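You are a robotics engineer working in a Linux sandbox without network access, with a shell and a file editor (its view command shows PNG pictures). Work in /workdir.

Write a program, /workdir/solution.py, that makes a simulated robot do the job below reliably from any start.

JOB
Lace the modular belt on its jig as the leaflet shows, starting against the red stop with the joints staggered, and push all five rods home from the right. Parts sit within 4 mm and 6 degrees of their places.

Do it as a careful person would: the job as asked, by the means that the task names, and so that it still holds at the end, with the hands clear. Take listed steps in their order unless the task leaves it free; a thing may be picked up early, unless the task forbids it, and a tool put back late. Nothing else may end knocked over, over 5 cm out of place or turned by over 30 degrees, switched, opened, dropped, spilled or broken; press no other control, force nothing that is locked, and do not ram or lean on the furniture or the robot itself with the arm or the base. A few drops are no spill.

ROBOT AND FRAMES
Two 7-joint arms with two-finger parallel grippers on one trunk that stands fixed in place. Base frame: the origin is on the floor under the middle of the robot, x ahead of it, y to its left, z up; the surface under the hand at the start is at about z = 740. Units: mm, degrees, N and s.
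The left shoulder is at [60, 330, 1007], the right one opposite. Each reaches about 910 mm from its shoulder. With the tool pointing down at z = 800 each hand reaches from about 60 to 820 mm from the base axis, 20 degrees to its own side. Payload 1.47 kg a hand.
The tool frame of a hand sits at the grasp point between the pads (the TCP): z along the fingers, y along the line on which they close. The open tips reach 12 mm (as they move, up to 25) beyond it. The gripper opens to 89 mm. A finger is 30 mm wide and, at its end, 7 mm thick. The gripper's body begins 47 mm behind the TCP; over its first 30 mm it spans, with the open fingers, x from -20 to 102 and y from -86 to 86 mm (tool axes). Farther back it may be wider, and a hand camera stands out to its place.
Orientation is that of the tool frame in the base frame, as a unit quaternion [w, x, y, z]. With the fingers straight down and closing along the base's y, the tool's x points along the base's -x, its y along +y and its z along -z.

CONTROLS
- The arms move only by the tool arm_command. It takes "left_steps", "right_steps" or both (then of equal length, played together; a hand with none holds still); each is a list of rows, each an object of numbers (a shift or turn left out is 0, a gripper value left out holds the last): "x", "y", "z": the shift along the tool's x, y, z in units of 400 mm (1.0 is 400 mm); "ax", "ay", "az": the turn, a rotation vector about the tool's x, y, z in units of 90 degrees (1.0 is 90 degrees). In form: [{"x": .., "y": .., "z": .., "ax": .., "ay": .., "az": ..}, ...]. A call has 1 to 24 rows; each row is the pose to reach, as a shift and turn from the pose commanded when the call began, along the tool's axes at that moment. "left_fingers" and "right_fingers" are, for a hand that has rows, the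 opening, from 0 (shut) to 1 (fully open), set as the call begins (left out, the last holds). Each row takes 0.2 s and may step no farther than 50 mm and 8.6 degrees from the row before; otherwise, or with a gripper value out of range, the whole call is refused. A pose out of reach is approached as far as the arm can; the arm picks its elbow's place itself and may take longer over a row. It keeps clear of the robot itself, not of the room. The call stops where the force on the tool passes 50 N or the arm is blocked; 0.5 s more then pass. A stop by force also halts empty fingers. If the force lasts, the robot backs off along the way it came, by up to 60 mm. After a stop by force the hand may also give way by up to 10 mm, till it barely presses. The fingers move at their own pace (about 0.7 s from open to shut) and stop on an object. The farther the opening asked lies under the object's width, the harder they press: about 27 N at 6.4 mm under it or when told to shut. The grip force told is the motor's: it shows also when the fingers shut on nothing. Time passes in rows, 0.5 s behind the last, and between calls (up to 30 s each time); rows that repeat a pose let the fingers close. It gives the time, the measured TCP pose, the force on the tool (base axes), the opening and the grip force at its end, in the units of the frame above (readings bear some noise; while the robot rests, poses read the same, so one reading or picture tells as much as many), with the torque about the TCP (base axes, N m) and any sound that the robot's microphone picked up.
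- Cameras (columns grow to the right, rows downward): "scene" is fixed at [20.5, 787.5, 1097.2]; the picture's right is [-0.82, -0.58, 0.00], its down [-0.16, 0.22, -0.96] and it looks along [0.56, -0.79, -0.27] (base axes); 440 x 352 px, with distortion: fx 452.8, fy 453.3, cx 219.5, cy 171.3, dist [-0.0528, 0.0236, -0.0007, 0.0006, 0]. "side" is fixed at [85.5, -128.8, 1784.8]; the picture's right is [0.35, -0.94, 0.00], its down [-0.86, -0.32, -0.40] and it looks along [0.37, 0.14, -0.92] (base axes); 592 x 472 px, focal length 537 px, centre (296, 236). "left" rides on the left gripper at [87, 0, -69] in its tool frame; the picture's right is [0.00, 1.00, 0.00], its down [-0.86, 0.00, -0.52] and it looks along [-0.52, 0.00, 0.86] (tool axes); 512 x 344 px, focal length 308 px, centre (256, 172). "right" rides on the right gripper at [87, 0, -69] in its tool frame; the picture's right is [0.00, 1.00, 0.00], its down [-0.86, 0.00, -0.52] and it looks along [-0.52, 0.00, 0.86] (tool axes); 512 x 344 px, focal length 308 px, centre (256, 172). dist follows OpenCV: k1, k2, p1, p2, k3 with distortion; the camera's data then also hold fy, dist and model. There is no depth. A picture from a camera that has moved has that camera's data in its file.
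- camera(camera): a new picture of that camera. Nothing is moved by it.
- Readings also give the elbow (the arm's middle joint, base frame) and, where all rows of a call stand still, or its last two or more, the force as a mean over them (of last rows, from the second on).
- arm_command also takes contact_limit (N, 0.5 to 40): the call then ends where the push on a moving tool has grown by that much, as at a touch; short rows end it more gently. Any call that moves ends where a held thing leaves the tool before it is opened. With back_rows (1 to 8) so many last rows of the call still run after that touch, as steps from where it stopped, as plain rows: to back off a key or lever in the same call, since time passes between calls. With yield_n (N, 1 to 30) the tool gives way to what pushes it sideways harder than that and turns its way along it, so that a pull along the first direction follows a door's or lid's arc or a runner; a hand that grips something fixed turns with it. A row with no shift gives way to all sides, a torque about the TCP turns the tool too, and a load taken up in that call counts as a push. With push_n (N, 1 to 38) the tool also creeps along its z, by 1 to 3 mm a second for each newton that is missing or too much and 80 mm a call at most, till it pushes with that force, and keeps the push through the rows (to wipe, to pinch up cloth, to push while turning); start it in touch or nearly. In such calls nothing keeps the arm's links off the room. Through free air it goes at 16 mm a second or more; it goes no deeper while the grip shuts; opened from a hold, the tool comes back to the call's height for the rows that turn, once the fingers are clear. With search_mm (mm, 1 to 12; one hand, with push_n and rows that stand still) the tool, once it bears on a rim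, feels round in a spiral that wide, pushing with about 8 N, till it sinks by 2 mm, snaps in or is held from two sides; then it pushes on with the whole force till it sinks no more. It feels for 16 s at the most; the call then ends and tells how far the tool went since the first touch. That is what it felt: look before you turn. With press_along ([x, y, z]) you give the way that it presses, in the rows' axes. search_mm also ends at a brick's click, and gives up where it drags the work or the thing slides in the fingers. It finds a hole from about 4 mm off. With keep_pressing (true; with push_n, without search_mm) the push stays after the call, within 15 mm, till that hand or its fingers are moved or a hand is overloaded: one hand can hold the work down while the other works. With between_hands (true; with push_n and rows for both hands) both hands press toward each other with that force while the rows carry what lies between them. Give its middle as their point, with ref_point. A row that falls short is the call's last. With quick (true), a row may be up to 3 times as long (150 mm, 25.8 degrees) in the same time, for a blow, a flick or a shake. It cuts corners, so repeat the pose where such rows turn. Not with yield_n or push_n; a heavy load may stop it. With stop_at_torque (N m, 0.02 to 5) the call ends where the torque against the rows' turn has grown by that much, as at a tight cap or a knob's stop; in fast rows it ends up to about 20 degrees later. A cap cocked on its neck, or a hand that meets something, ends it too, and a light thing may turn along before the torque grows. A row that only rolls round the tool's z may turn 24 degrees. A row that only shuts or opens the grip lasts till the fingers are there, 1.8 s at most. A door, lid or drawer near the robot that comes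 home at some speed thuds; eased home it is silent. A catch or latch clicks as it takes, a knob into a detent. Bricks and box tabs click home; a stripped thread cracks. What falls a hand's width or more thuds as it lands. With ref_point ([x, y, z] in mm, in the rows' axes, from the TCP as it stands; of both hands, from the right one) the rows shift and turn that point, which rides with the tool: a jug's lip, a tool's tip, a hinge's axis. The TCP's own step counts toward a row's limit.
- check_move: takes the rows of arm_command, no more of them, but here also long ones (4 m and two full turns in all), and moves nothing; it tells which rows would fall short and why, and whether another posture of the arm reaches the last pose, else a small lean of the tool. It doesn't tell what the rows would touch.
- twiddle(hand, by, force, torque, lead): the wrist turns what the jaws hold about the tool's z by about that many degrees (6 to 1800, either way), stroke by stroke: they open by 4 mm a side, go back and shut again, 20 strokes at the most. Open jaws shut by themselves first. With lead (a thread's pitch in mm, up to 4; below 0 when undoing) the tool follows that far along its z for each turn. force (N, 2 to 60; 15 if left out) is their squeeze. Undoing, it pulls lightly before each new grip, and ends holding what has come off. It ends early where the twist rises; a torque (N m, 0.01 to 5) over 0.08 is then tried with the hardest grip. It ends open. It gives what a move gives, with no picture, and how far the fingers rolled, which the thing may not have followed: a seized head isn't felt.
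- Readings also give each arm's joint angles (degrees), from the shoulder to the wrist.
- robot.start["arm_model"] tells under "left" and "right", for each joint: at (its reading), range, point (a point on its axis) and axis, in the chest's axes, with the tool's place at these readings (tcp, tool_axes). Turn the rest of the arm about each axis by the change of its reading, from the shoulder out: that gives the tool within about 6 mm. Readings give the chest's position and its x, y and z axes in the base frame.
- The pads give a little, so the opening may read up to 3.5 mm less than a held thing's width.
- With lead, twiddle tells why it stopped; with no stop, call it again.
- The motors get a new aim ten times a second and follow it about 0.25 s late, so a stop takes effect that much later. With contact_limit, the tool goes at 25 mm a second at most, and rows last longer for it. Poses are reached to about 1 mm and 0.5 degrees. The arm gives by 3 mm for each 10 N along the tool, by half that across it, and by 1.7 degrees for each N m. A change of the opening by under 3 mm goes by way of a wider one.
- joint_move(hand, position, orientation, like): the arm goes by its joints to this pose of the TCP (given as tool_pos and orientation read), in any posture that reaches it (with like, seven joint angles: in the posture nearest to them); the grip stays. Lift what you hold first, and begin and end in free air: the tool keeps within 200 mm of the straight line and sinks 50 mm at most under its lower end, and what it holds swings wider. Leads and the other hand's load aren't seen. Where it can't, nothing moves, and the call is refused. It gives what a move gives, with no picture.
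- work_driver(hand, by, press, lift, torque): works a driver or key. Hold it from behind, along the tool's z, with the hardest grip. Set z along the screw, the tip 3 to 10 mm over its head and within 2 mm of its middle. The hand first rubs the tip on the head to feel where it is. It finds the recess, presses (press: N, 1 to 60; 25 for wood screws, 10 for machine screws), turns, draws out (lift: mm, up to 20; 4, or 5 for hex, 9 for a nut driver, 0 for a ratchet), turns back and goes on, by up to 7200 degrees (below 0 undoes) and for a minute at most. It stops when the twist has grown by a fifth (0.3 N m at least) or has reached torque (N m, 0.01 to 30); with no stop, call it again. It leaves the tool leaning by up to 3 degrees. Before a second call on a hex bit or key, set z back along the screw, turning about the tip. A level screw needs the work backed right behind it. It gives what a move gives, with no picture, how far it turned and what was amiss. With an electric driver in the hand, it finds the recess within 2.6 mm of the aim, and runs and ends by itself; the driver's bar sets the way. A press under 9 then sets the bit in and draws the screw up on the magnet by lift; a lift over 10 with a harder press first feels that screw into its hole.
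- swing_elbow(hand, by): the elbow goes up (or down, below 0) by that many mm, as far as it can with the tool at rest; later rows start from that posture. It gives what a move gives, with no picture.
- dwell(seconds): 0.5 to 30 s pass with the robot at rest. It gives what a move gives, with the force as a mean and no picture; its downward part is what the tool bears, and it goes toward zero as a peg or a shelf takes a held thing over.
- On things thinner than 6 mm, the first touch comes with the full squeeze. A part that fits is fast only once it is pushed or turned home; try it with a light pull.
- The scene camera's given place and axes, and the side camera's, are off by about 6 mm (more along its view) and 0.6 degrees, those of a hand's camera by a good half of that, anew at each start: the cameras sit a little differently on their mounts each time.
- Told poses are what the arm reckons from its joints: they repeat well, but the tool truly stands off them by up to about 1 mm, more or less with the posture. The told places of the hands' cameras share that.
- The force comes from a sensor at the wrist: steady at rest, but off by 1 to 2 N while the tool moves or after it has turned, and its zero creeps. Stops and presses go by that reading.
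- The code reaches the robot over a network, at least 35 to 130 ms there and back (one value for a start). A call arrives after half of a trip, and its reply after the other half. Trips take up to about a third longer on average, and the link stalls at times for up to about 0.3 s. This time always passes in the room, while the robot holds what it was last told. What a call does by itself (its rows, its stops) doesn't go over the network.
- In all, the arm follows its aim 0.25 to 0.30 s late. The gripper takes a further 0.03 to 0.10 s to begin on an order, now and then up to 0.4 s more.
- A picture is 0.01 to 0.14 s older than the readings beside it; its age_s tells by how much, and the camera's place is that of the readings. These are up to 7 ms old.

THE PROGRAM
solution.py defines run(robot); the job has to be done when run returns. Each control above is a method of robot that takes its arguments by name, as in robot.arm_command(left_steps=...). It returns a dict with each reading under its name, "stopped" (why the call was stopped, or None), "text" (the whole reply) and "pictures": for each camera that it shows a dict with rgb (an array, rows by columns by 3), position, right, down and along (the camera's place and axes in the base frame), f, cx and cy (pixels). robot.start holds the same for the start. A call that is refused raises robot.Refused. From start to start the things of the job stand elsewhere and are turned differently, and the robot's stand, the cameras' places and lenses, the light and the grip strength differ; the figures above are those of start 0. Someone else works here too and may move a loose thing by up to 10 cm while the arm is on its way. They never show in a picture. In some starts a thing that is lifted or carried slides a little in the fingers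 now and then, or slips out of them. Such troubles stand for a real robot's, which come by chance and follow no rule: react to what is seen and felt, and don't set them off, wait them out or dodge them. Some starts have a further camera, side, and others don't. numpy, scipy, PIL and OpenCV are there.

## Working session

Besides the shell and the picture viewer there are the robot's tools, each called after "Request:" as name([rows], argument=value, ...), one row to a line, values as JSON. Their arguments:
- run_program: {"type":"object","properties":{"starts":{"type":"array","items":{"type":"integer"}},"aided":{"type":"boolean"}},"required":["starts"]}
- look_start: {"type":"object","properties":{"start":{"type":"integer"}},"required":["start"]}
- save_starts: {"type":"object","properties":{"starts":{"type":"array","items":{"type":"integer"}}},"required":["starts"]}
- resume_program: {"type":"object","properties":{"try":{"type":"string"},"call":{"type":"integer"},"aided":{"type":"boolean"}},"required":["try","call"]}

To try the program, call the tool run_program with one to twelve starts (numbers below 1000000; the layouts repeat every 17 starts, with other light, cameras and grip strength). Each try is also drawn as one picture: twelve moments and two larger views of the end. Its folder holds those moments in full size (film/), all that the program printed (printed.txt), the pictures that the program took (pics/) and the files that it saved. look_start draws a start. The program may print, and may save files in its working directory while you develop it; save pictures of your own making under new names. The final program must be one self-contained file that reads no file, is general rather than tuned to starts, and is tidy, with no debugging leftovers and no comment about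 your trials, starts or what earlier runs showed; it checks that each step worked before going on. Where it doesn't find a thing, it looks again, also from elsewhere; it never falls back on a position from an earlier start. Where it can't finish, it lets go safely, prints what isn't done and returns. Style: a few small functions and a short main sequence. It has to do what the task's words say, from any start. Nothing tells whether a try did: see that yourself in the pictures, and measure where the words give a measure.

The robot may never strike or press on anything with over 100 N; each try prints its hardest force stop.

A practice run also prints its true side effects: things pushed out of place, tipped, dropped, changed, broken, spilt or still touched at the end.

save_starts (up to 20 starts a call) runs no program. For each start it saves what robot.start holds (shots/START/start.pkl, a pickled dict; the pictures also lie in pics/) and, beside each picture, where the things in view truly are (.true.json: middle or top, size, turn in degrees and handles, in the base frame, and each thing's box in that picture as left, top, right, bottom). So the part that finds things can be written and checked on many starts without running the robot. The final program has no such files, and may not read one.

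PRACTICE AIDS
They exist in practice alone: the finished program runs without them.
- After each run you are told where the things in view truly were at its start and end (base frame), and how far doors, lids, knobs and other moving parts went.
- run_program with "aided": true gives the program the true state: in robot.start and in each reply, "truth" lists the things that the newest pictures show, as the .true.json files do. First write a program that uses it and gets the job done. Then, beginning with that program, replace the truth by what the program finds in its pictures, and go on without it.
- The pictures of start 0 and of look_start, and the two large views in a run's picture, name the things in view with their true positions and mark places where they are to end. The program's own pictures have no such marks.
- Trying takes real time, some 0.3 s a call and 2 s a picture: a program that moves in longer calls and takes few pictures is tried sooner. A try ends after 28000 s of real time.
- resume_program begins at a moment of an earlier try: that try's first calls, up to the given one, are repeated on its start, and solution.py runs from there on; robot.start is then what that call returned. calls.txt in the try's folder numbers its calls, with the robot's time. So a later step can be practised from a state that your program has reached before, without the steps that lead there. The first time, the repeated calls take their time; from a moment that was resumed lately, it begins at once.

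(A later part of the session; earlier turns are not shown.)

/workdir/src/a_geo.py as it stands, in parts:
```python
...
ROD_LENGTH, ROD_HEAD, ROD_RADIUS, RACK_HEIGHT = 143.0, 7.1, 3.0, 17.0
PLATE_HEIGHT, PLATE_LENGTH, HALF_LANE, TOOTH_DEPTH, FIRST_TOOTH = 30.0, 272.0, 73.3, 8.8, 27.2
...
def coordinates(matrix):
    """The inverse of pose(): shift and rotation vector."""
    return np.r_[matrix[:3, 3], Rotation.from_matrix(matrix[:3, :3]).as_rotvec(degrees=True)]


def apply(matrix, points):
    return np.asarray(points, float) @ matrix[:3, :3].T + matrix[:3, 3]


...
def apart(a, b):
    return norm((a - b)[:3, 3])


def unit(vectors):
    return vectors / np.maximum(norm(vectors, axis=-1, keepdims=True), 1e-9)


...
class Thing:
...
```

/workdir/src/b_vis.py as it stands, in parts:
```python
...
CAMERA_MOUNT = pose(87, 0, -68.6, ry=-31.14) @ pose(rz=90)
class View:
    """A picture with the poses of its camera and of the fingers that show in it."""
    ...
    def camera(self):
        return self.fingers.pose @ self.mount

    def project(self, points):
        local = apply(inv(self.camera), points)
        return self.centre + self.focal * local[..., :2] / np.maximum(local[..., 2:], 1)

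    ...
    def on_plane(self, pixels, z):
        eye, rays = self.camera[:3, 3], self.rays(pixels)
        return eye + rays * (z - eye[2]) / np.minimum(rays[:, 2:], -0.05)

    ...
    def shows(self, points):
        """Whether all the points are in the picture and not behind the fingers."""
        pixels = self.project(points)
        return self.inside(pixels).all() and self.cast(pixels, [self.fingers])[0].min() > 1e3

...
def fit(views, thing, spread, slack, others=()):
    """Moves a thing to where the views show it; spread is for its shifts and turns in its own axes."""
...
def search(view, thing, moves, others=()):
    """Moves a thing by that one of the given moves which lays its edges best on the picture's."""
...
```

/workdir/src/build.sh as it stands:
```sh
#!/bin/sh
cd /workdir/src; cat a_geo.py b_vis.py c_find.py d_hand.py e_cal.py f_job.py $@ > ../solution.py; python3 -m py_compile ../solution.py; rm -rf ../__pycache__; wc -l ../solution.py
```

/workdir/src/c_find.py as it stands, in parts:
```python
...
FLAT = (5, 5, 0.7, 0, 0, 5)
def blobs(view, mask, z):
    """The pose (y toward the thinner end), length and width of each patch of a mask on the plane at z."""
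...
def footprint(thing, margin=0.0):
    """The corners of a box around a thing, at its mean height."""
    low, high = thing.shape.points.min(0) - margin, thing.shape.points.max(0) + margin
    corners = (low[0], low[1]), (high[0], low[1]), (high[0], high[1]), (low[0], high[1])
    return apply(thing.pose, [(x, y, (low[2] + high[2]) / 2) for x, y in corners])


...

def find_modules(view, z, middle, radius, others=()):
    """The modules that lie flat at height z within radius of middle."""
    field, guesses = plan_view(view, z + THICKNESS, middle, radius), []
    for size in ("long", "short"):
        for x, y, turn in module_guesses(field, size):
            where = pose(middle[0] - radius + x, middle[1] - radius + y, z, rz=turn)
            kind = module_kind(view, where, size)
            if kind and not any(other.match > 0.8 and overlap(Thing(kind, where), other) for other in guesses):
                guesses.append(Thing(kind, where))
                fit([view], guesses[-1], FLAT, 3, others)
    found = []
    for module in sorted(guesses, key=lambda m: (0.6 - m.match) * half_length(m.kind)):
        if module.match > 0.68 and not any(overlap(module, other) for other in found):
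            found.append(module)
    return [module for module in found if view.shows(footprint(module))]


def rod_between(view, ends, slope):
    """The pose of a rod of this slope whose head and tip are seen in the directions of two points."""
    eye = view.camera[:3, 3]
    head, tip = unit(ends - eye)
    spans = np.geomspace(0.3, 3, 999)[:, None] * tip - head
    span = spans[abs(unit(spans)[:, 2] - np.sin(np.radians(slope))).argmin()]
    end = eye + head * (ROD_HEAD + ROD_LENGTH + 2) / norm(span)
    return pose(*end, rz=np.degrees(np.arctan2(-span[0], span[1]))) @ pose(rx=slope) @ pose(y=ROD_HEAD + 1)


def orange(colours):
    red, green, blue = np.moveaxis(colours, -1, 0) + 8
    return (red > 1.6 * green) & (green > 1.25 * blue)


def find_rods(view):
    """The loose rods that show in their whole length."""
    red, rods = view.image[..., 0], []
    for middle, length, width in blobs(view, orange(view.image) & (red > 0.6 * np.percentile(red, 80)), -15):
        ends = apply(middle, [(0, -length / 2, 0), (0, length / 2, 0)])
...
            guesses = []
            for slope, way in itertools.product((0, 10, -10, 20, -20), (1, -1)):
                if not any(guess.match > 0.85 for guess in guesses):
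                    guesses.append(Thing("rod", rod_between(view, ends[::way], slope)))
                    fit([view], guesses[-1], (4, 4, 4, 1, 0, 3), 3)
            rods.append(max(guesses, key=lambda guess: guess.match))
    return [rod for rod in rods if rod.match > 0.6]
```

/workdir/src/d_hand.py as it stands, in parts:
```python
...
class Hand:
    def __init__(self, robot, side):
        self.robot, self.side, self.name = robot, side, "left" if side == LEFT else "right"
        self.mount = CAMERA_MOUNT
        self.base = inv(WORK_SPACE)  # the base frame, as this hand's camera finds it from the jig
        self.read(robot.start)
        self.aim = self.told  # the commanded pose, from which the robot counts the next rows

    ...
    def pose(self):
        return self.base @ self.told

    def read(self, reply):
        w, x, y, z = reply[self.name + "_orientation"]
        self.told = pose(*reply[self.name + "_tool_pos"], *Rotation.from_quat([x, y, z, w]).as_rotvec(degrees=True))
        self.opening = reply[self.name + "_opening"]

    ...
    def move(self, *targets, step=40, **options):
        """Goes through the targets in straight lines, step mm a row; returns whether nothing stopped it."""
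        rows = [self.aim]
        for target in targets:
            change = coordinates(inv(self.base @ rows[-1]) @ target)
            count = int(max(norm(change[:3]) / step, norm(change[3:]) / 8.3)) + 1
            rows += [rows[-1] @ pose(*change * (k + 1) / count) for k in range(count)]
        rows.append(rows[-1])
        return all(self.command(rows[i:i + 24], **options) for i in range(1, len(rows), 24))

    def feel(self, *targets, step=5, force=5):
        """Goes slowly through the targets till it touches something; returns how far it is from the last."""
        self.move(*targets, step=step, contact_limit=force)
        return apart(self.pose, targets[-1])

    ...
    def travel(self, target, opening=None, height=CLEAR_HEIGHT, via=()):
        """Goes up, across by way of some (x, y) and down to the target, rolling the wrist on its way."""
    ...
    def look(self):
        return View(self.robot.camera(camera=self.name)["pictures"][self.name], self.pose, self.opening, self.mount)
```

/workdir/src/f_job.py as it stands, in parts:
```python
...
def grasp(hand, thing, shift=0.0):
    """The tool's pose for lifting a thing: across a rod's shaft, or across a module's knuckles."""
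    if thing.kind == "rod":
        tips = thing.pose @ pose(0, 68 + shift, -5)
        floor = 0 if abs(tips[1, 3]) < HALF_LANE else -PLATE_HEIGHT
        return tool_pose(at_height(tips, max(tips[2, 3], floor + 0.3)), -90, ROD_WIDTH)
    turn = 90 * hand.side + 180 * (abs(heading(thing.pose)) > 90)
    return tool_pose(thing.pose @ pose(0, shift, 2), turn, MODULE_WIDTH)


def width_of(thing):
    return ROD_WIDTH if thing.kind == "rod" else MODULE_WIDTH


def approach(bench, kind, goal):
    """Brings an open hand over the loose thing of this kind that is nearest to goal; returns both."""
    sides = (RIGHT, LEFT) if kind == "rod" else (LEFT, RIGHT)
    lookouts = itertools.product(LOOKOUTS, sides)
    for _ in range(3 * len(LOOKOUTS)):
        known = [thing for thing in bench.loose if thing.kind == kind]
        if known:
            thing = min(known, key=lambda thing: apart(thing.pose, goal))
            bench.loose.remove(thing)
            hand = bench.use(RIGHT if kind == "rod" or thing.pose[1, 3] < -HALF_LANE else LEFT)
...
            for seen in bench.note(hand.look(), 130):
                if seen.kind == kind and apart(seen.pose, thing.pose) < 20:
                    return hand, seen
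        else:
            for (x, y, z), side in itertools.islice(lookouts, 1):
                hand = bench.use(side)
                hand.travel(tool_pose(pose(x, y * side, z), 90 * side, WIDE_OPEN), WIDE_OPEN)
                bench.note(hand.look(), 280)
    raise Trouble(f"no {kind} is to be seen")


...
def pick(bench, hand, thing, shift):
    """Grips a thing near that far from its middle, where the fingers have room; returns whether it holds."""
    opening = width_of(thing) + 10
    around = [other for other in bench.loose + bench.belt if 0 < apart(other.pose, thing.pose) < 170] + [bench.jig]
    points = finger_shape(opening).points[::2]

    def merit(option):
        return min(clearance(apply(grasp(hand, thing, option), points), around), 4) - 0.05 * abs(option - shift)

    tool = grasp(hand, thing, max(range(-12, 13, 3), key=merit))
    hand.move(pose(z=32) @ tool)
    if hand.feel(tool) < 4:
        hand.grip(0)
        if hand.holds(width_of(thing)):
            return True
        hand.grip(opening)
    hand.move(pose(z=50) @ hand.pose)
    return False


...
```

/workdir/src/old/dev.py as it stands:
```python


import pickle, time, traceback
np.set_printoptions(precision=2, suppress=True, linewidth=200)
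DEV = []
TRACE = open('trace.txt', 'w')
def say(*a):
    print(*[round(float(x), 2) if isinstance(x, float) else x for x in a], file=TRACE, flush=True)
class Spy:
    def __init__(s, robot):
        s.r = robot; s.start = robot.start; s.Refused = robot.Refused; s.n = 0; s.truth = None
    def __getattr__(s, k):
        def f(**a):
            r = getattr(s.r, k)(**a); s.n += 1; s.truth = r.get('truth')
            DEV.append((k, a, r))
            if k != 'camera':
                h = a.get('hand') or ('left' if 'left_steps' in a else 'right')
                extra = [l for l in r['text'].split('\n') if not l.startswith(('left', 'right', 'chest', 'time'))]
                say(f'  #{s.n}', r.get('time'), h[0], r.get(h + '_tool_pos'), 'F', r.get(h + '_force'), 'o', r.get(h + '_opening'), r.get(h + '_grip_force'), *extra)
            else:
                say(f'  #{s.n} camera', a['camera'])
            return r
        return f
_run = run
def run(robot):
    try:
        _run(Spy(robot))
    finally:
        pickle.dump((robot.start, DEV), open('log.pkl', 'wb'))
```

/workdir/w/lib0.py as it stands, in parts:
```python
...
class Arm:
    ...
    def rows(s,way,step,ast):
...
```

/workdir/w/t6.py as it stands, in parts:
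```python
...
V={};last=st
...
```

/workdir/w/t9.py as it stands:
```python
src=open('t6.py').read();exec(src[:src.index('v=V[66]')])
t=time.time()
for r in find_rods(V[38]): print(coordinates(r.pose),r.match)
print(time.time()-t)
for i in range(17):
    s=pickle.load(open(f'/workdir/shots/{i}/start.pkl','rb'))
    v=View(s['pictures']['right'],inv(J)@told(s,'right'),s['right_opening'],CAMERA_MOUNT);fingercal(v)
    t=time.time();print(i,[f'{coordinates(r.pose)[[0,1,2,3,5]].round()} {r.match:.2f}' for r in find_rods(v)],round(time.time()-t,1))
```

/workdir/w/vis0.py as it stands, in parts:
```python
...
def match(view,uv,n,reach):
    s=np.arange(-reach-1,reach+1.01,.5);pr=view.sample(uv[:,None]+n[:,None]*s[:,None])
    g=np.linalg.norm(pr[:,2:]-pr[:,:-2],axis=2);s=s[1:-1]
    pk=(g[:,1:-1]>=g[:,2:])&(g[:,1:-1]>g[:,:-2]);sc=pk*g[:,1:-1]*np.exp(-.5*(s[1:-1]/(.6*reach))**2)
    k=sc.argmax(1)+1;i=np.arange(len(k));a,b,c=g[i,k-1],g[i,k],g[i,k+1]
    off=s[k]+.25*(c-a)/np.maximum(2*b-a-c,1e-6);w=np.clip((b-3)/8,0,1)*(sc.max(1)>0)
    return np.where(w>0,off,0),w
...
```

```bash
cd /workdir/src; python3 - <<'E'
s=open('c_find.py').read()
s=s[:s.index('def find_rods')]+'''def find_rods(view):
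    """The loose rods that show in their whole length; most likely they lie level at the rack's height."""
    red, rods = view.image[..., 0], []
    mask = orange(view.image) & (red > 0.6 * np.percentile(red, 80))
    for middle, length, width in blobs(view, mask, RACK_HEIGHT - PLATE_HEIGHT):
        ends = apply(middle, [(0, -length / 2, 0), (0, length / 2, 0)])
        if 100 < length < 220 and width < 20 and view.shows(ends + unit(ends - ends[::-1]) * 2):
            racked = [middle @ pose(rz=turn) @ pose(y=(ROD_HEAD - ROD_LENGTH) / 2) for turn in (0, 180)]
            rod = best_fit(view, "rod", racked, (4, 4, 2, 0.5, 0, 3))
            if rod.match < 0.8:
                stray = [rod_between(view, ends[::way], slope) for way in (1, -1) for slope in range(-21, 22, 7)]
                rod = best_fit(view, "rod", [rod.pose, *stray], (4, 4, 4, 1, 0, 3))
            rods.append(rod)
    return [rod for rod in rods if rod.match > 0.6]
'''
s=s.replace('''def find_modules(view''','''def best_fit(view, kind, guesses, spread, others=()):
    """A thing of this kind, fitted from that guess at its pose which ends up matching best."""
    return max((Thing(kind, guess) for guess in guesses), key=lambda thing: fit([view], thing, spread, 3, others))


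def find_modules(view''')
s=s.replace('''                guesses.append(Thing(kind, where))
                fit([view], guesses[-1], FLAT, 3, others)
''','''                guesses.append(best_fit(view, kind, [where], FLAT, others))
''')
open('c_find.py','w').write(s)
s=open('f_job.py').read()
s=s.replace('''            hand.travel(pose(z=75) @ grasp(hand, thing) @ pose(15), width_of(thing) + 10)
''','''            hand.travel(pose(z=78) @ grasp(hand, thing) @ pose(15, -55 * (kind == "rod")), width_of(thing) + 10)
''')
s=s.replace('''    tool = grasp(hand, thing, max(range(-12, 13, 3), key=merit))
    hand.move(pose(z=32) @ tool)
    if hand.feel(tool) < 4:
''','''    shift = max(range(-12, 13, 3), key=merit)
    hand.travel(pose(z=32) @ grasp(hand, thing, shift), height=hand.pose[2, 3])
    spread = (3, 3, 3, 4, 0, 3) if thing.kind == "rod" else FLAT
    seen = fit([hand.view, hand.look()], thing, spread, 3, around) > 0.6
    tool = grasp(hand, thing, shift)
    if seen and hand.feel(pose(z=23) @ tool, tool) < 4:
''')
open('f_job.py','w').write(s)
s=open('d_hand.py').read()
s=s.replace('''        return View(self.robot.camera(camera=self.name)["pictures"][self.name], self.pose, self.opening, self.mount)
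''','''        picture = self.robot.camera(camera=self.name)["pictures"][self.name]
        self.view = View(picture, self.pose, self.opening, self.mount)
        return self.view
''').replace("self.mount = CAMERA_MOUNT","self.mount, self.view = CAMERA_MOUNT, None")
s=s.replace('''            count = int(max(norm(change[:3]) / step, norm(change[3:]) / 8.3)) + 1
            rows += [rows[-1] @ pose(*change * (k + 1) / count) for k in range(count)]
''','''            count = int(max(norm(change[:3]) / step, norm(change[3:]) / 8.3)) + 1
            if norm(change) > step / 8 or target is targets[-1]:
                rows += [rows[-1] @ pose(*change * (k + 1) / count) for k in range(count)]
''')
open('d_hand.py','w').write(s)
E
./build.sh dev.py; cd ../w; python3 t9.py
```

```text
1002 ../solution.py
[ -91.71 -369.14  -13.05   -0.12    0.     -0.11] 0.9014084507042254
[-131.74 -369.04  -12.91   -0.03    0.     -0.05] 0.952247191011236
[-171.76 -368.91  -12.71   -0.02   -0.     -0.01] 0.9301675977653632
[ -12.71 -369.19  -12.96    0.03    0.     -0.11] 0.8495821727019499
[ -51.55 -369.14  -13.01   -0.07   -0.     -0.1 ] 0.848314606741573
0.17533445358276367
0 ['[  -2. -235.  -36.    0.  176.] 0.84', '[ -51. -368.  -15.   -0.   -0.] 0.79', '[ -93. -367.  -11.   -7.   -1.] 0.69', '[-132. -368.  -13.   -0.    0.] 0.97'] 0.8
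1 ['[ -13. -368.  -10.    7.    4.] 0.80', '[ -10. -257.  -74.    4.  163.] 0.86', '[ -79. -384.  -35.   -7.   -4.] 0.90', '[-122. -382.  -33.  -14.   -7.] 0.92', '[-171. -370.  -14.   -0.   -0.] 0.89'] 1.3
2 ['[ -13. -369.  -13.    0.   -1.] 0.82', '[ -37. -383.  -36.   -7.   -5.] 0.86', '[ -83. -378.  -30.  -21.  -12.] 0.91', '[-109. -251.  -67.    1.  173.] 0.84', '[-165. -383.  -35.  -14.   -5.] 0.92'] 1.8
3 ['[ -11. -369.  -13.    0.   -0.] 0.84', '[ -41. -376.  -25.  -14.  -11.] 0.89', '[ -91. -368.  -12.  -21.  -14.] 0.94', '[-131. -369.  -13.    0.   -0.] 0.87', '[-170. -369.  -13.   -0.   -0.] 0.87'] 0.8
4 ['[ -29. -245.   15.   -2. -169.] 0.75', '[ -42. -376.  -27.    0.   -0.] 0.70', '[ -76. -240.  -42.    1.  172.] 0.74', '[-140. -360.   14.  -20.   -7.] 0.68', '[-172. -368.   -8.  -14.   -3.] 0.81'] 1.6
5 ['[   4. -379.  -35.   -7.   -6.] 0.81', '[ -50. -369.  -18.  -21.  -16.] 0.84', '[ -88. -370.  -21.  -21.  -13.] 0.89', '[-132. -368.  -14.    0.   -0.] 0.86', '[-167. -377.  -29.  -14.   -6.] 0.90'] 2.1
6 ['[  -7. -375.  -21.  -21.  -18.] 0.88', '[ -47. -373.  -20.  -21.  -15.] 0.90', '[ -80. -382.  -35.   -7.   -5.] 0.90', '[-123. -381.  -33.   -7.   -4.] 0.90', '[-166. -380.  -32.   -7.   -3.] 0.84'] 2.4
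7 ['[  -7. -241.  -13.   -0. -180.] 0.80', '[ -50. -371.  -12.   -0.   -0.] 0.88', '[ -89. -371.  -13.   -0.    0.] 0.81', '[-124. -379.  -23.  -21.  -11.] 0.71', '[-163. -383.  -30.  -14.   -6.] 0.91'] 1.2
8 ['[  15. -237.  -49.    1.  175.] 0.85', '[ -26. -241.  -52.    0.  175.] 0.79', '[-105. -360.    8.   21.   13.] 0.81', '[-124. -374.  -32.   -7.   -4.] 0.84', '[-166. -375.  -31.   -7.   -3.] 0.85'] 1.8
9 ['[ -12. -369.  -14.    0.    0.] 0.76', '[ -51. -369.  -14.    0.   -0.] 0.77', '[ -86. -372.  -22.   -7.   -5.] 0.68', '[-135. -365.   -6.   14.    7.] 0.79', '[-171. -369.  -14.   -0.   -0.] 0.81'] 1.3
10 ['[   6. -382.  -40.   -7.   -6.] 0.82', '[ -52. -369.  -15.  -21.  -15.] 0.94', '[ -91. -371.  -18.  -21.  -13.] 0.84', '[-126. -377.  -29.  -14.   -7.] 0.89', '[-172. -369.  -14.   -0.    0.] 0.95'] 1.2
11 ['[ -73. -353.   21.   21.   17.] 0.75', '[ -96. -363.   -1.  -21.  -15.] 0.86', '[-127. -369.  -15.    0.   -0.] 0.74', '[-168. -369.  -14.    0.    0.] 0.88'] 1.3
12 ['[ -11. -369.  -14.    0.   -1.] 0.88', '[ -51. -369.  -14.    0.    0.] 0.82', '[ -88. -370.  -17.  -21.  -13.] 0.85', '[-131. -369.  -13.   -0.    0.] 0.82', '[-167. -374.  -23.  -21.   -8.] 0.82'] 0.8
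13 ['[  -9. -371.  -25.   14.    6.] 0.74', '[ -52. -369.  -14.    0.    0.] 0.73', '[ -92. -369.  -14.   -0.    0.] 0.95'] 0.6
14 ['[ -54. -233.   41.   -2. -169.] 0.64', '[ -33. -240.  -41.    0.  175.] 0.84', '[-103. -360.    4.   13.    8.] 0.68', '[-133. -370.  -14.    0.   -0.] 0.85', '[-172. -370.  -13.    0.    0.] 0.87'] 0.9
15 ['[  12. -384.  -42.  -14.   -9.] 0.80', '[ -34. -382.  -36.  -14.  -10.] 0.70', '[ -98. -358.    4.   14.    8.] 0.80', '[-128. -369.  -13.    0.    0.] 0.80', '[-169. -369.  -14.    0.    0.] 0.92'] 1.4
16 ['[ -10. -371.  -18.   14.   10.] 0.80', '[ -52. -369.  -13.   13.    8.] 0.68', '[ -82. -236.  -36.    0.  177.] 0.80', '[-132. -369.  -13.   -0.   -0.] 0.81', '[-172. -369.  -14.   -0.   -0.] 0.95'] 0.9
```

```bash
cd /workdir/src; python3 - <<'E'
s=open('c_find.py').read()
s=s[:s.index('def rod_between')]+'''def orange(colours):
    red, green, blue = np.moveaxis(colours, -1, 0) + 8
    return (red > 1.6 * green) & (green > 1.25 * blue)


def rod_ends(view):
    """Head and tip of each loose rod that shows in its whole length, as if it lay at the rack's height."""
    red = view.image[..., 0]
    mask = orange(view.image) & (red > 0.6 * np.percentile(red, 80))
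    for middle, length, width in blobs(view, mask, RACK_HEIGHT - PLATE_HEIGHT):
        ends = apply(middle, [(0, -length / 2, 0), (0, length / 2, 0)])
        if 115 < length < 210 and width < 20 and view.shows(ends + unit(ends - ends[::-1]) * 2):
            yield ends


def rod_between(head, tip):
    x, y, z = unit(tip - head)
    middle = pose(*(head + tip) / 2, rz=np.degrees(np.arctan2(-x, y))) @ pose(rx=np.degrees(np.arcsin(z)))
    return middle @ pose(y=(ROD_HEAD - ROD_LENGTH) / 2)


def find_rods(view):
    return [Thing("rod", rod_between(*ends)) for ends in rod_ends(view)]


def fit_rod(views, rod):
    """Sets right the heights of the ends of a rod from the first view, by the second; returns the match."""
    first, second = views
    pixels = first.project(min(rod_ends(first), key=lambda ends: apart(rod_between(*ends), rod.pose)))
    heights = np.array(list(itertools.product(range(-28, 28, 3), repeat=2)))
    search(second, rod, [inv(rod.pose) @ rod_between(*first.on_plane(pixels, z[:, None])) for z in heights])
    return fit(views, rod, (3, 5, 3, 3, 0, 3), 4)
'''
open('c_find.py','w').write(s)
s=open('f_job.py').read()
s=s.replace('''    spread = (3, 3, 3, 4, 0, 3) if thing.kind == "rod" else FLAT
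    seen = fit([hand.view, hand.look()], thing, spread, 3, around) > 0.6
''','''    views = [hand.view, hand.look()]
    seen = (fit_rod(views, thing) if thing.kind == "rod" else fit(views, thing, FLAT, 3, around)) > 0.55
''')
s=s.replace("key=lambda thing: apart(thing.pose, goal))","key=lambda thing: norm(footprint(thing).mean(0) - goal[:3, 3]))")
open('f_job.py','w').write(s)
E
./build.sh dev.py; cd ../w; cat >> t9.py <<'E'
for r in find_rods(V[38]):
    if abs(r.pose[0,3]+51)<5: t=time.time();fit_rod([V[38],V[43]],r);print(coordinates(r.pose),r.match,time.time()-t)
E
python3 t9.py
```

```text
1005 ../solution.py
[ -91.34 -370.71  -13.      0.      0.     -0.31] 0.0
[-131.56 -370.66  -13.      0.      0.     -0.35] 0.0
[-172.06 -370.6   -13.      0.      0.      0.54] 0.0
[ -12.69 -371.08  -13.      0.      0.      0.44] 0.0
[ -51.48 -371.03  -13.      0.      0.      0.32] 0.0
0.008272409439086914
0 ['[ -14. -369.  -13.    0.   -0.] 0.00', '[ -52. -369.  -13.    0.   -0.] 0.00', '[ -92. -369.  -13.    0.   -0.] 0.00', '[-132. -369.  -13.    0.   -0.] 0.00'] 0.0
1 ['[ -11. -373.  -13.    0.   -0.] 0.00', '[ -50. -373.  -13.    0.   -0.] 0.00', '[ -91. -372.  -13.    0.   -0.] 0.00', '[-131. -372.  -13.    0.   -0.] 0.00', '[-171. -372.  -13.    0.   -0.] 0.00'] 0.0
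2 ['[ -14. -371.  -13.    0.    0.] 0.00', '[ -52. -371.  -13.    0.    0.] 0.00', '[ -92. -371.  -13.    0.    0.] 0.00', '[-133. -371.  -13.    0.    0.] 0.00', '[-172. -371.  -13.    0.    0.] 0.00'] 0.0
3 ['[ -11. -371.  -13.    0.    0.] 0.00', '[ -49. -372.  -13.    0.    0.] 0.00', '[ -91. -371.  -13.    0.    0.] 0.00', '[-130. -371.  -13.    0.    0.] 0.00', '[-170. -371.  -13.    0.    0.] 0.00'] 0.0
4 ['[ -11. -373.  -13.    0.    0.] 0.00', '[ -50. -373.  -13.    0.    0.] 0.00', '[ -91. -373.  -13.    0.   -0.] 0.00', '[-131. -372.  -13.    0.    0.] 0.00', '[-171. -372.  -13.    0.   -0.] 0.00'] 0.0
5 ['[ -15. -369.  -13.    0.    0.] 0.00', '[ -52. -370.  -13.    0.    0.] 0.00', '[ -92. -370.  -13.    0.    0.] 0.00', '[-133. -370.  -13.    0.    0.] 0.00', '[-174. -370.  -13.    0.   -0.] 0.00'] 0.0
6 ['[ -13. -373.  -13.    0.    0.] 0.00', '[ -51. -372.  -13.    0.    0.] 0.00', '[ -91. -373.  -13.    0.    0.] 0.00', '[-132. -372.  -13.    0.    0.] 0.00', '[-172. -372.  -13.    0.    0.] 0.00'] 0.0
7 ['[  -9. -375.  -13.    0.   -0.] 0.00', '[ -48. -374.  -13.    0.   -0.] 0.00', '[ -89. -374.  -13.    0.   -0.] 0.00', '[-129. -373.  -13.    0.   -0.] 0.00', '[-169. -373.  -13.    0.   -0.] 0.00'] 0.0
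8 ['[ -14. -370.  -13.    0.    0.] 0.00', '[ -53. -371.  -13.    0.    0.] 0.00', '[ -93. -371.  -13.    0.    0.] 0.00', '[-132. -371.  -13.    0.    0.] 0.00', '[-173. -371.  -13.    0.    0.] 0.00'] 0.0
9 ['[ -13. -370.  -13.    0.   -0.] 0.00', '[ -51. -371.  -13.    0.   -0.] 0.00', '[ -91. -370.  -13.    0.   -0.] 0.00', '[-132. -370.  -13.    0.   -0.] 0.00', '[-172. -370.  -13.    0.   -0.] 0.00'] 0.0
10 ['[ -14. -371.  -13.    0.    1.] 0.00', '[ -54. -371.  -13.    0.   -0.] 0.00', '[ -93. -371.  -13.    0.    1.] 0.00', '[-133. -371.  -13.    0.   -0.] 0.00', '[-173. -371.  -13.    0.   -0.] 0.00'] 0.0
11 ['[  -9. -370.  -13.    0.   -0.] 0.00', '[ -48. -371.  -13.    0.   -0.] 0.00', '[ -89. -370.  -13.    0.   -0.] 0.00', '[-130. -370.  -13.    0.   -0.] 0.00', '[-169. -370.  -13.    0.   -0.] 0.00'] 0.0
12 ['[ -13. -371.  -13.    0.   -0.] 0.00', '[ -51. -371.  -13.    0.    1.] 0.00', '[ -91. -371.  -13.    0.   -0.] 0.00', '[-131. -371.  -13.    0.   -0.] 0.00', '[-171. -371.  -13.    0.    0.] 0.00'] 0.0
13 ['[ -14. -370.  -13.    0.   -0.] 0.00', '[ -52. -370.  -13.    0.    0.] 0.00', '[ -92. -370.  -13.    0.    0.] 0.00'] 0.0
14 ['[ -16. -371.  -13.    0.    0.] 0.00', '[ -53. -371.  -13.    0.    0.] 0.00', '[ -93. -371.  -13.    0.    0.] 0.00', '[-133. -372.  -13.    0.    0.] 0.00', '[-173. -371.  -13.    0.    0.] 0.00'] 0.0
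15 ['[ -10. -372.  -13.    0.    1.] 0.00', '[ -49. -371.  -13.    0.    0.] 0.00', '[ -89. -371.  -13.    0.    0.] 0.00', '[-129. -371.  -13.    0.    0.] 0.00', '[-169. -371.  -13.    0.    0.] 0.00'] 0.0
16 ['[ -14. -372.  -13.    0.   -0.] 0.00', '[ -51. -371.  -13.    0.    0.] 0.00', '[ -92. -371.  -13.    0.   -0.] 0.00', '[-132. -371.  -13.    0.    0.] 0.00', '[-172. -370.  -13.    0.    0.] 0.00'] 0.0
[ -52.21 -368.8   -10.34   -0.19   -0.     -0.15] 0.799660441426146 0.14942646026611328
```

```bash
cd /workdir/src; sed -i 's/pose(0, 68 + shift, -5)/pose(0, 68 + shift, -6)/' f_job.py; ./build.sh dev.py; python3 -m pyflakes ../solution.py 2>&1 | head
```

```text
1005 ../solution.py
python3.13: No module named pyflakes
```

Request:
run_program(starts=[1,2], aided=true)

```text
start 1: the program ran to its end; ended at 494 s after 306 calls; force stops 0; side effects: none; picture: runs/006_start1/film.png
truly, at the start (base frame, mm): long belt module middle [671.0, 294.0, 747.0], turned -90.0 degrees; short belt module middle [396.0, -406.0, 747.0], turned -89.0 degrees; short flight module middle [347.0, 335.0, 760.0], turned -91.0 degrees; long flight module middle [662.0, 154.0, 760.0], turned -117.0 degrees; long belt module middle [560.0, 102.0, 747.0], turned -80.0 degrees; short belt module middle [465.0, -154.0, 747.0], turned -83.0 degrees; short belt module middle [357.0, -176.0, 747.0], turned -87.0 degrees; long belt module middle [459.0, 326.0, 747.0], turned -92.0 degrees; long flight module middle [546.0, 277.0, 760.0], turned -77.0 degrees; short flight module middle [441.0, 228.0, 760.0], turned -92.0 degrees; short belt module middle [357.0, 113.0, 747.0], turned -118.0 degrees; long belt module middle [459.0, 107.0, 747.0],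 turned -85.0 degrees; hinge rod middle [466.0, -321.0, 757.0], turned 180.0 degrees; hinge rod middle [506.0, -321.0, 757.0], turned 180.0 degrees; hinge rod middle [546.0, -321.0, 757.0], turned 180.0 degrees; hinge rod middle [586.0, -321.0, 757.0], turned 180.0 degrees
truly, at the end (base frame, mm): long belt module middle [535.0, 5.0, 777.0], turned -90.0 degrees; short belt module middle [396.0, -406.0, 747.0], turned -89.0 degrees; short flight module middle [347.0, 335.0, 760.0], turned -91.0 degrees; long flight module middle [573.0, -43.0, 790.0], turned -90.0 degrees; long belt module middle [560.0, 102.0, 747.0], turned -80.0 degrees; short belt module middle [535.0, -67.0, 777.0], turned -90.0 degrees; short belt module middle [498.0, 28.0, 777.0], turned -89.0 degrees; long belt module middle [610.0, 5.0, 777.0], turned -90.0 degrees; long flight module middle [546.0, 277.0, 760.0], turned -77.0 degrees; short flight module middle [573.0, 29.0, 790.0], turned -90.0 degrees; short belt module middle [610.0, -67.0, 777.0], turned -90.0 degrees; long belt module middle [448.0, -31.0, 777.0], turned -87.0 degrees; hinge rod middle [466.0, -321.0, 757.0], turned 180.0 degrees; hinge rod middle [506.0, -321.0, 757.0], turned 180.0 degrees; hinge rod middle [554.0, -23.0, 777.0], turned 180.0 degrees; hinge rod middle [592.0, -23.0, 777.0], turned 180.0 degrees
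Not done: the long belt does not go into its place; 7 of 12 modules are laid, 2 of 5 rods are home.

start 2: the program ran to its end; ended at 612 s after 386 calls; force stops 0; side effects: none; picture: runs/006_start2/film.png
truly, at the start (base frame, mm): long belt module middle [644.0, 322.0, 747.0], turned -100.0 degrees; short belt module middle [401.0, -397.0, 747.0], turned -69.0 degrees; short flight module middle [375.0, 319.0, 760.0], turned -91.0 degrees; long flight module middle [658.0, 171.0, 760.0], turned -81.0 degrees; long belt module middle [556.0, 139.0, 747.0], turned -96.0 degrees; short belt module middle [352.0, -292.0, 747.0], turned -96.0 degrees; short belt module middle [489.0, -167.0, 747.0], turned -65.0 degrees; long belt module middle [460.0, 273.0, 747.0], turned -96.0 degrees; long flight module middle [563.0, 336.0, 760.0], turned -93.0 degrees; short flight module middle [363.0, 244.0, 760.0], turned -89.0 degrees; short belt module middle [378.0, 131.0, 747.0], turned -95.0 degrees; long belt module middle [462.0, 109.0, 747.0], turned -88.0 degrees; hinge rod middle [466.0, -321.0, 757.0], turned 180.0 degrees; hinge rod middle [506.0, -321.0, 757.0], turned 180.0 degrees; hinge rod middle [546.0, -321.0, 757.0], turned 180.0 degrees; hinge rod middle [586.0, -321.0, 757.0], turned 180.0 degrees
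truly, at the end (base frame, mm): long belt module middle [498.0, -43.0, 777.0], turned -90.0 degrees; short belt module middle [422.0, 29.0, 777.0], turned -90.0 degrees; short flight module middle [461.0, -67.0, 790.0], turned -90.0 degrees; long flight module middle [573.0, -43.0, 790.0], turned -90.0 degrees; long belt module middle [610.0, 5.0, 777.0], turned -90.0 degrees; short belt module middle [498.0, 29.0, 777.0], turned -90.0 degrees; short belt module middle [535.0, -67.0, 777.0], turned -90.0 degrees; long belt module middle [535.0, 5.0, 777.0], turned -90.0 degrees; long flight module middle [460.0, 5.0, 790.0], turned -90.0 degrees; short flight module middle [573.0, 29.0, 790.0], turned -90.0 degrees; short belt module middle [610.0, -67.0, 777.0], turned -90.0 degrees; long belt module middle [422.0, -43.0, 777.0], turned -89.0 degrees; hinge rod middle [479.0, -23.0, 777.0], turned -179.0 degrees; hinge rod middle [554.0, -23.0, 777.0], turned -180.0 degrees; hinge rod middle [517.0, -23.0, 777.0], turned -180.0 degrees; hinge rod middle [592.0, -23.0, 777.0], turned 0.0 degrees
```

```bash
cd /workdir; tail -1 runs/006_start1/trace.txt; tail -1 runs/006_start2/trace.txt; grep -v '^    ' runs/006_start2/trace.txt | grep -v '^  #' | cut -c1-190
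```

```text
real 992.43 Wed Dec 23 04:33:12 2026
real 1148.24 Wed Dec 23 04:33:12 2026
CAL right [637.01 -19.15 769.21   0.     0.     0.03] [-4.28  1.06 -2.09 -0.01 -0.1  -0.09]
CAL left [637.97 -18.69 768.78   0.     0.     0.15] [-3.84  1.23 -0.57  0.15  0.21  0.11]
APPROACH left long belt [-80.81 158.7  -29.99   0.     0.    -5.63] m0.99
PICK True long belt [-80.83 158.7  -29.54   0.     0.    -5.61] m0.98
CARRY True long belt [-78.84  21.15  16.9    0.05  -0.1    0.05] m0.95
SET_DOWN True long belt [-78.3  21.5   0.    0.    0.    0. ] m0.95
TAKE_BY_KNUCKLE True long belt [-77.63  21.31   0.17   0.     0.    -0.04] m0.93
  AIMS at [-19.86  -0.52] front [-19.86  -0.56] aims [0. 0.] []
  AIMS at [-1.13 -0.25] front [-1.13 -0.23] aims [0. 0.] []
SLIDE_IN True long belt [-27.44  24.57   0.58   0.12   0.02   0.05] m0.93
APPROACH left short belt [-260.09  150.67  -30.25    0.      0.     -4.94] m1.00
PICK False short belt [-260.1   150.73  -30.35    0.      0.     -4.91] m0.57
APPROACH left short belt [-244.11  176.69  -30.5     0.      0.    -10.43] m1.00
PICK True short belt [-244.    176.78  -30.57    0.      0.    -10.41] m0.99
CARRY True short belt [-77.42 -45.22  17.17   0.18   0.35   0.06] m0.91
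SET_DOWN True short belt [-78.3 -45.5   0.    0.    0.    0. ] m0.91
TAKE_BY_KNUCKLE True short belt [-79.   -46.51   0.26   0.     0.    -0.42] m0.93
  AIMS at [-18.94  -1.8 ] front [-18.94  -1.68] aims [-0.26 -0.26] [array([-0.02, -0.22])]
  AIMS at [-1.38 -0.87] front [-1.38 -0.75] aims [-0.11 -0.11] [array([-1.1 , -0.09])]
  AIMS at [-1.42 -0.41] front [-1.42 -0.33] aims [-0.18 -0.18] [array([-1.07, -0.15])]
  AIMS at [-1.41 -0.51] front [-1.41 -0.43] aims [-0.09 -0.09] [array([-1.15, -0.05])]
SLIDE_IN True short belt [-27.78 -47.68   0.54   0.22   0.55   0.23] m0.91
APPROACH left short flight [-275.46  263.64  -30.31    0.      0.      0.78] m0.88
PICK True short flight [-275.42  263.68  -30.31    0.      0.      0.85] m0.87
CARRY True short flight [-116.08   45.47   18.48   -0.01   -1.27    0.11] m0.78
SET_DOWN True short flight [-116.3   45.5    0.     0.     0.     0. ] m0.78
TAKE_BY_KNUCKLE True short flight [-116.47   44.6     0.16    0.      0.     -0.73] m0.83
  AIMS at [-20.16  -0.34] front [-20.16  -0.5 ] aims [-0.44 -0.31] [array([-0.5 , -0.44])]
  AIMS at [ 0.35 -0.36] front [ 0.35 -0.54] aims [-0.5  -0.35] [array([-0.53, -0.5 ])]
SLIDE_IN True short flight [-64.01  48.47   0.65   0.27   0.49  -0.53] m0.95
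APPROACH left long flight [ 20.42 191.03 -30.15   0.     0.     9.12] m0.90
PICK True long flight [ 20.43 190.93 -30.08   0.     0.     9.15] m0.88
CARRY True long flight [-115.36  -21.64   17.17    0.18   -0.39   -0.16] m0.92
SET_DOWN True long flight [-116.3  -21.5    0.     0.     0.     0. ] m0.92
TAKE_BY_KNUCKLE True long flight [-116.11  -21.87    0.59    0.      0.     -0.17] m0.87
  AIMS at [-18.62  -1.67] front [-18.62  -1.61] aims [-0.18 -0.05] [array([-0.38,  0.01]), array([-0.68, -0.37]), array([ 0.08, -0.09])]
  AIMS at [ 0.2  -0.12] front [ 0.19 -0.11] aims [-0.15 -0.07] [array([-0.51, -0.03]), array([-0.6 , -0.27]), array([-0.14, -0.07])]
SLIDE_IN True long flight [-64.17 -23.31   0.42   0.14   0.51   0.04] m0.87
APPROACH right rod [ -51.41 -370.28  -13.      0.      0.      0.53] m0.00
PICK True rod [ -51.82 -368.5   -12.87   -0.4    -0.     -0.1 ] m0.96
CARRY True rod [ -45.2  -221.62   22.42    0.4    -0.09   -0.17] m0.89
THREAD True rod [ -45.3  -169.19    7.33    0.48   -0.01   -0.  ] m0.89
PUSH_HOME True rod [-45.56 -70.8    7.     0.     0.     0.  ] m0.89
APPROACH left long belt [-175.64  129.25  -30.35    0.      0.      2.06] m0.98
PICK True long belt [-175.52  129.29  -30.39    0.      0.      2.06] m0.99
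CARRY False long belt [-158.68   34.12    0.      0.      0.     -0.05] m0.99
SET_DOWN False long belt [-158.68   34.12    0.      0.      0.     -0.05] m0.99
APPROACH left long belt [-177.13  293.12  -30.34    0.      0.     -6.07] m0.99
PICK True long belt [-176.97  293.08  -30.27    0.      0.     -6.08] m0.99
CARRY True long belt [-154.68   22.07   17.83    0.09   -0.04   -0.23] m0.94
SET_DOWN True long belt [-154.3   21.5    0.     0.     0.     0. ] m0.94
TAKE_BY_KNUCKLE True long belt [-153.77   21.16    0.17    0.      0.     -0.17] m0.93
  AIMS at [-20.5   -0.18] front [-20.5   -0.16] aims [-0.16 -0.11] [array([-1.04, -0.23]), array([-0.85, -0.08])]
  AIMS at [ 0.64 -0.1 ] front [ 0.64 -0.06] aims [0.13 0.09] [array([-0.19, -0.03]), array([0.06, 0.29])]
SLIDE_IN True long belt [-101.66   24.71    0.83    0.02   -0.01    0.12] m0.91
APPROACH right short belt [-148.53 -147.5   -30.25    0.      0.     24.97] m1.00
PICK True short belt [-148.46 -147.6   -30.19    0.      0.     25.01] m1.00
CARRY True short belt [-153.43  -44.73   16.86   -0.24    0.02   -0.59] m0.91
SET_DOWN True short belt [-154.3  -45.5    0.     0.     0.     0. ] m0.91
TAKE_BY_KNUCKLE True short belt [-152.84  -45.55    0.26    0.      0.     -0.78] m0.96
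  AIMS at [-19.7   -1.27] front [-19.7   -1.36] aims [-0.24 -0.43] [array([ 0.19, -0.05]), array([ 0.71, -0.43])]
  AIMS at [ 0.8  -0.36] front [ 0.8  -0.38] aims [-0.07 -0.17] [array([0.18, 0.02]), array([ 0.6 , -0.17])]
SLIDE_IN True short belt [-101.5   -47.57    0.66   -0.08    0.02   -0.06] m0.91
APPROACH right rod [-131.66 -370.05  -13.      0.      0.      0.35] m0.00
PICK True rod [-131.75 -367.95  -12.67   -0.25    0.     -0.04] m0.96
CARRY True rod [ -83.14 -222.35   25.94   -3.56    0.06    0.22] m0.62
THREAD True rod [ -83.01 -171.57    5.3    -0.8     0.05   -0.02] m0.62
PUSH_HOME True rod [-82.82 -70.8    7.     0.     0.     0.  ] m0.62
APPROACH right short belt [-285.3  -272.66  -30.14    0.      0.     -6.37] m1.00
PICK True short belt [-285.43 -272.68  -30.28    0.      0.     -6.32] m1.00
CARRY True short belt [-192.54   45.4    17.73   -0.07    0.19   -0.04] m0.92
SET_DOWN True short belt [-192.3   45.5    0.     0.     0.     0. ] m0.92
TAKE_BY_KNUCKLE True short belt [-191.4    46.38    0.45    0.      0.     -0.35] m0.94
  AIMS at [-20.31  -0.68] front [-20.31  -0.86] aims [-0.67 -0.47] [array([-0.33, -0.67])]
  AIMS at [ 0.42 -0.57] front [ 0.42 -0.71] aims [-0.51 -0.36] [array([-0.37, -0.51])]
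SLIDE_IN True short belt [-139.89   48.22    1.35   -0.09    0.11   -0.42] m0.92
APPROACH left long belt [  6.77 341.83 -30.07   0.     0.   -10.36] m0.98
PICK True long belt [  6.84 341.76 -30.14   0.     0.   -10.35] m0.98
CARRY True long belt [-193.08  -21.51   18.66    0.73    2.33   -0.68] m0.51
SET_DOWN True long belt [-192.3  -21.5    0.     0.     0.     0. ] m0.51
TAKE_BY_KNUCKLE True long belt [-191.56  -22.33    0.6     0.      0.      0.21] m0.93
  AIMS at [-19.77  -2.06] front [-19.77  -2.17] aims [-0.38 -0.66] [array([ 0.47, -0.22]), array([ 0.29, -0.09]), array([ 0.92, -0.56])]
  AIMS at [ 0.83 -0.25] front [ 0.83 -0.4 ] aims [-0.33 -0.2 ] [array([ 0.41, -0.27]), array([ 0.19, -0.4 ]), array([ 1.01, -0.19])]
SLIDE_IN True long belt [-139.47  -23.47    1.43   -0.16   -0.03   -0.44] m0.94
APPROACH right rod [ -91.22 -370.34  -13.      0.      0.      0.37] m0.00
PICK True rod [ -92.14 -368.    -12.71    0.32    0.      0.08] m0.95
CARRY True rod [-120.3  -221.74   22.72   -0.56   -0.08   -0.14] m0.92
THREAD True rod [-120.62 -168.62    7.24    0.09   -0.24   -0.14] m0.92
PUSH_HOME True rod [-120.79  -70.8     7.      0.      0.      0.  ] m0.92
APPROACH left long flight [-74.   356.   -29.78   0.     0.    -3.24] m0.86
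PICK True long flight [-73.96 356.   -29.61   0.     0.    -3.25] m0.86
CARRY True long flight [-230.35   20.62   18.18   -0.13    0.23   -0.12] m0.89
SET_DOWN True long flight [-230.3   21.5    0.     0.     0.     0. ] m0.89
TAKE_BY_KNUCKLE True long flight [-229.69   21.33    0.61    0.      0.      0.03] m0.85
  AIMS at [-20.03  -0.53] front [-20.03  -0.57] aims [-0.45 -0.31] [array([-0.2 , -0.51]), array([-0.01, -0.38])]
  AIMS at [ 0.6  -0.55] front [ 0.6  -0.57] aims [-0.41 -0.29] [array([-0.2 , -0.51]), array([ 0.38, -0.31])]
SLIDE_IN True long flight [-177.75   24.26    1.17    0.08    0.4    -0.07] m0.87
APPROACH left short flight [-262.22  338.26  -30.07    0.      0.     -1.41] m0.87
PICK True short flight [-262.2   338.24  -29.86    0.      0.     -1.26] m0.85
CARRY True short flight [-229.76  -45.54   17.72    0.06   -0.37   -0.36] m0.88
SET_DOWN True short flight [-230.3  -45.5    0.     0.     0.     0. ] m0.88
TAKE_BY_KNUCKLE True short flight [-230.8   -46.62    0.23    0.      0.      0.15] m0.77
  AIMS at [-20.02  -2.45] front [-20.02  -2.31] aims [-0.63 -0.9 ] [array([-0.23, -0.36]), array([-0.31, -0.92])]
  AIMS at [ 0.16 -1.29] front [ 0.16 -1.21] aims [-0.66 -0.83] [array([-0.34, -0.49]), array([-0.32, -0.9 ])]
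  AIMS at [ 0.94 -0.05] front [0.94 0.  ] aims [-0.29 -0.46] [array([ 0.44, -0.12]), array([ 0.38, -0.49])]
SLIDE_IN True short flight [-177.4   -47.25    1.04    0.06    0.31    0.16] m0.76
APPROACH right rod [-171.27 -369.97  -13.      0.      0.      0.32] m0.00
PICK True rod [-171.69 -368.24  -13.28   -0.13    0.01   -0.07] m0.95
CARRY True rod [-159.51 -222.02   22.47   -0.12   -0.15   -1.02] m0.85
THREAD True rod [-158.52 -168.62    6.99    0.2     0.17   -0.37] m0.85
PUSH_HOME True rod [-158.63  -70.8     7.      0.      0.      0.  ] m0.85
APPROACH right short belt [-236.78 -377.49  -30.23    0.      0.     21.32] m1.00
PICK True short belt [-236.6  -377.49  -30.11    0.      0.     21.38] m1.00
CARRY True short belt [-259.11   45.3    17.16    0.07   -0.05   -0.16] m0.86
SET_DOWN True short belt [-260.    45.5    0.     0.     0.     0. ] m0.86
TAKE_BY_KNUCKLE True short belt [-259.03   46.22    0.39    0.      0.     -0.35] m0.92
  AIMS at [-20.28  -0.66] front [-20.28  -0.8 ] aims [-0.8  -0.56] [array([ 0.62, -0.8 ])]
  AIMS at [ 0.92 -0.69] front [ 0.92 -0.75] aims [-0.79 -0.55] [array([ 0.59, -0.79])]
SLIDE_IN True short belt [-215.42   48.1     0.65   -0.14    0.32   -0.21] m0.91
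APPROACH left long belt [-178.3   133.73  -30.15    0.      0.     -0.63] m0.98
PICK True long belt [-178.3   133.67  -30.49    0.      0.     -0.65] m0.94
CARRY True long belt [-259.56  -21.36   18.55    0.55    2.45   -0.94] m0.56
SET_DOWN True long belt [-260.   -21.5    0.     0.     0.     0. ] m0.56
TAKE_BY_KNUCKLE True long belt [-259.7   -21.91    0.69    0.      0.      0.71] m0.91
  AIMS at [-20.46  -2.18] front [-20.46  -2.11] aims [-0.24 -0.1 ] [array([ 0.87, -0.36]), array([ 1.16, -0.13]), array([0.89, 0.12])]
  AIMS at [ 0.52 -0.21] front [ 0.52 -0.13] aims [-0.38 -0.37] [array([ 0.92, -0.53]), array([ 1.25, -0.22]), array([ 1.08, -0.21])]
SLIDE_IN True long belt [-215.77  -23.4     1.74    0.07   -0.05    0.23] m0.91
APPROACH right rod [ -13.26 -370.51  -13.      0.      0.     -0.53] m0.00
PICK True rod [ -13.41 -368.38  -12.66    0.03    0.      0.04] m0.92
CARRY True rod [-196.7  -221.83   23.11   -0.3     0.     -0.04] m0.92
THREAD True rod [-196.43 -169.68    6.71   -0.14   -0.16    0.12] m0.92
PUSH_HOME True rod [-196.43  -70.8     7.      0.      0.      0.  ] m0.92
real 1148.24 Wed Dec 23 04:33:12 2026
```

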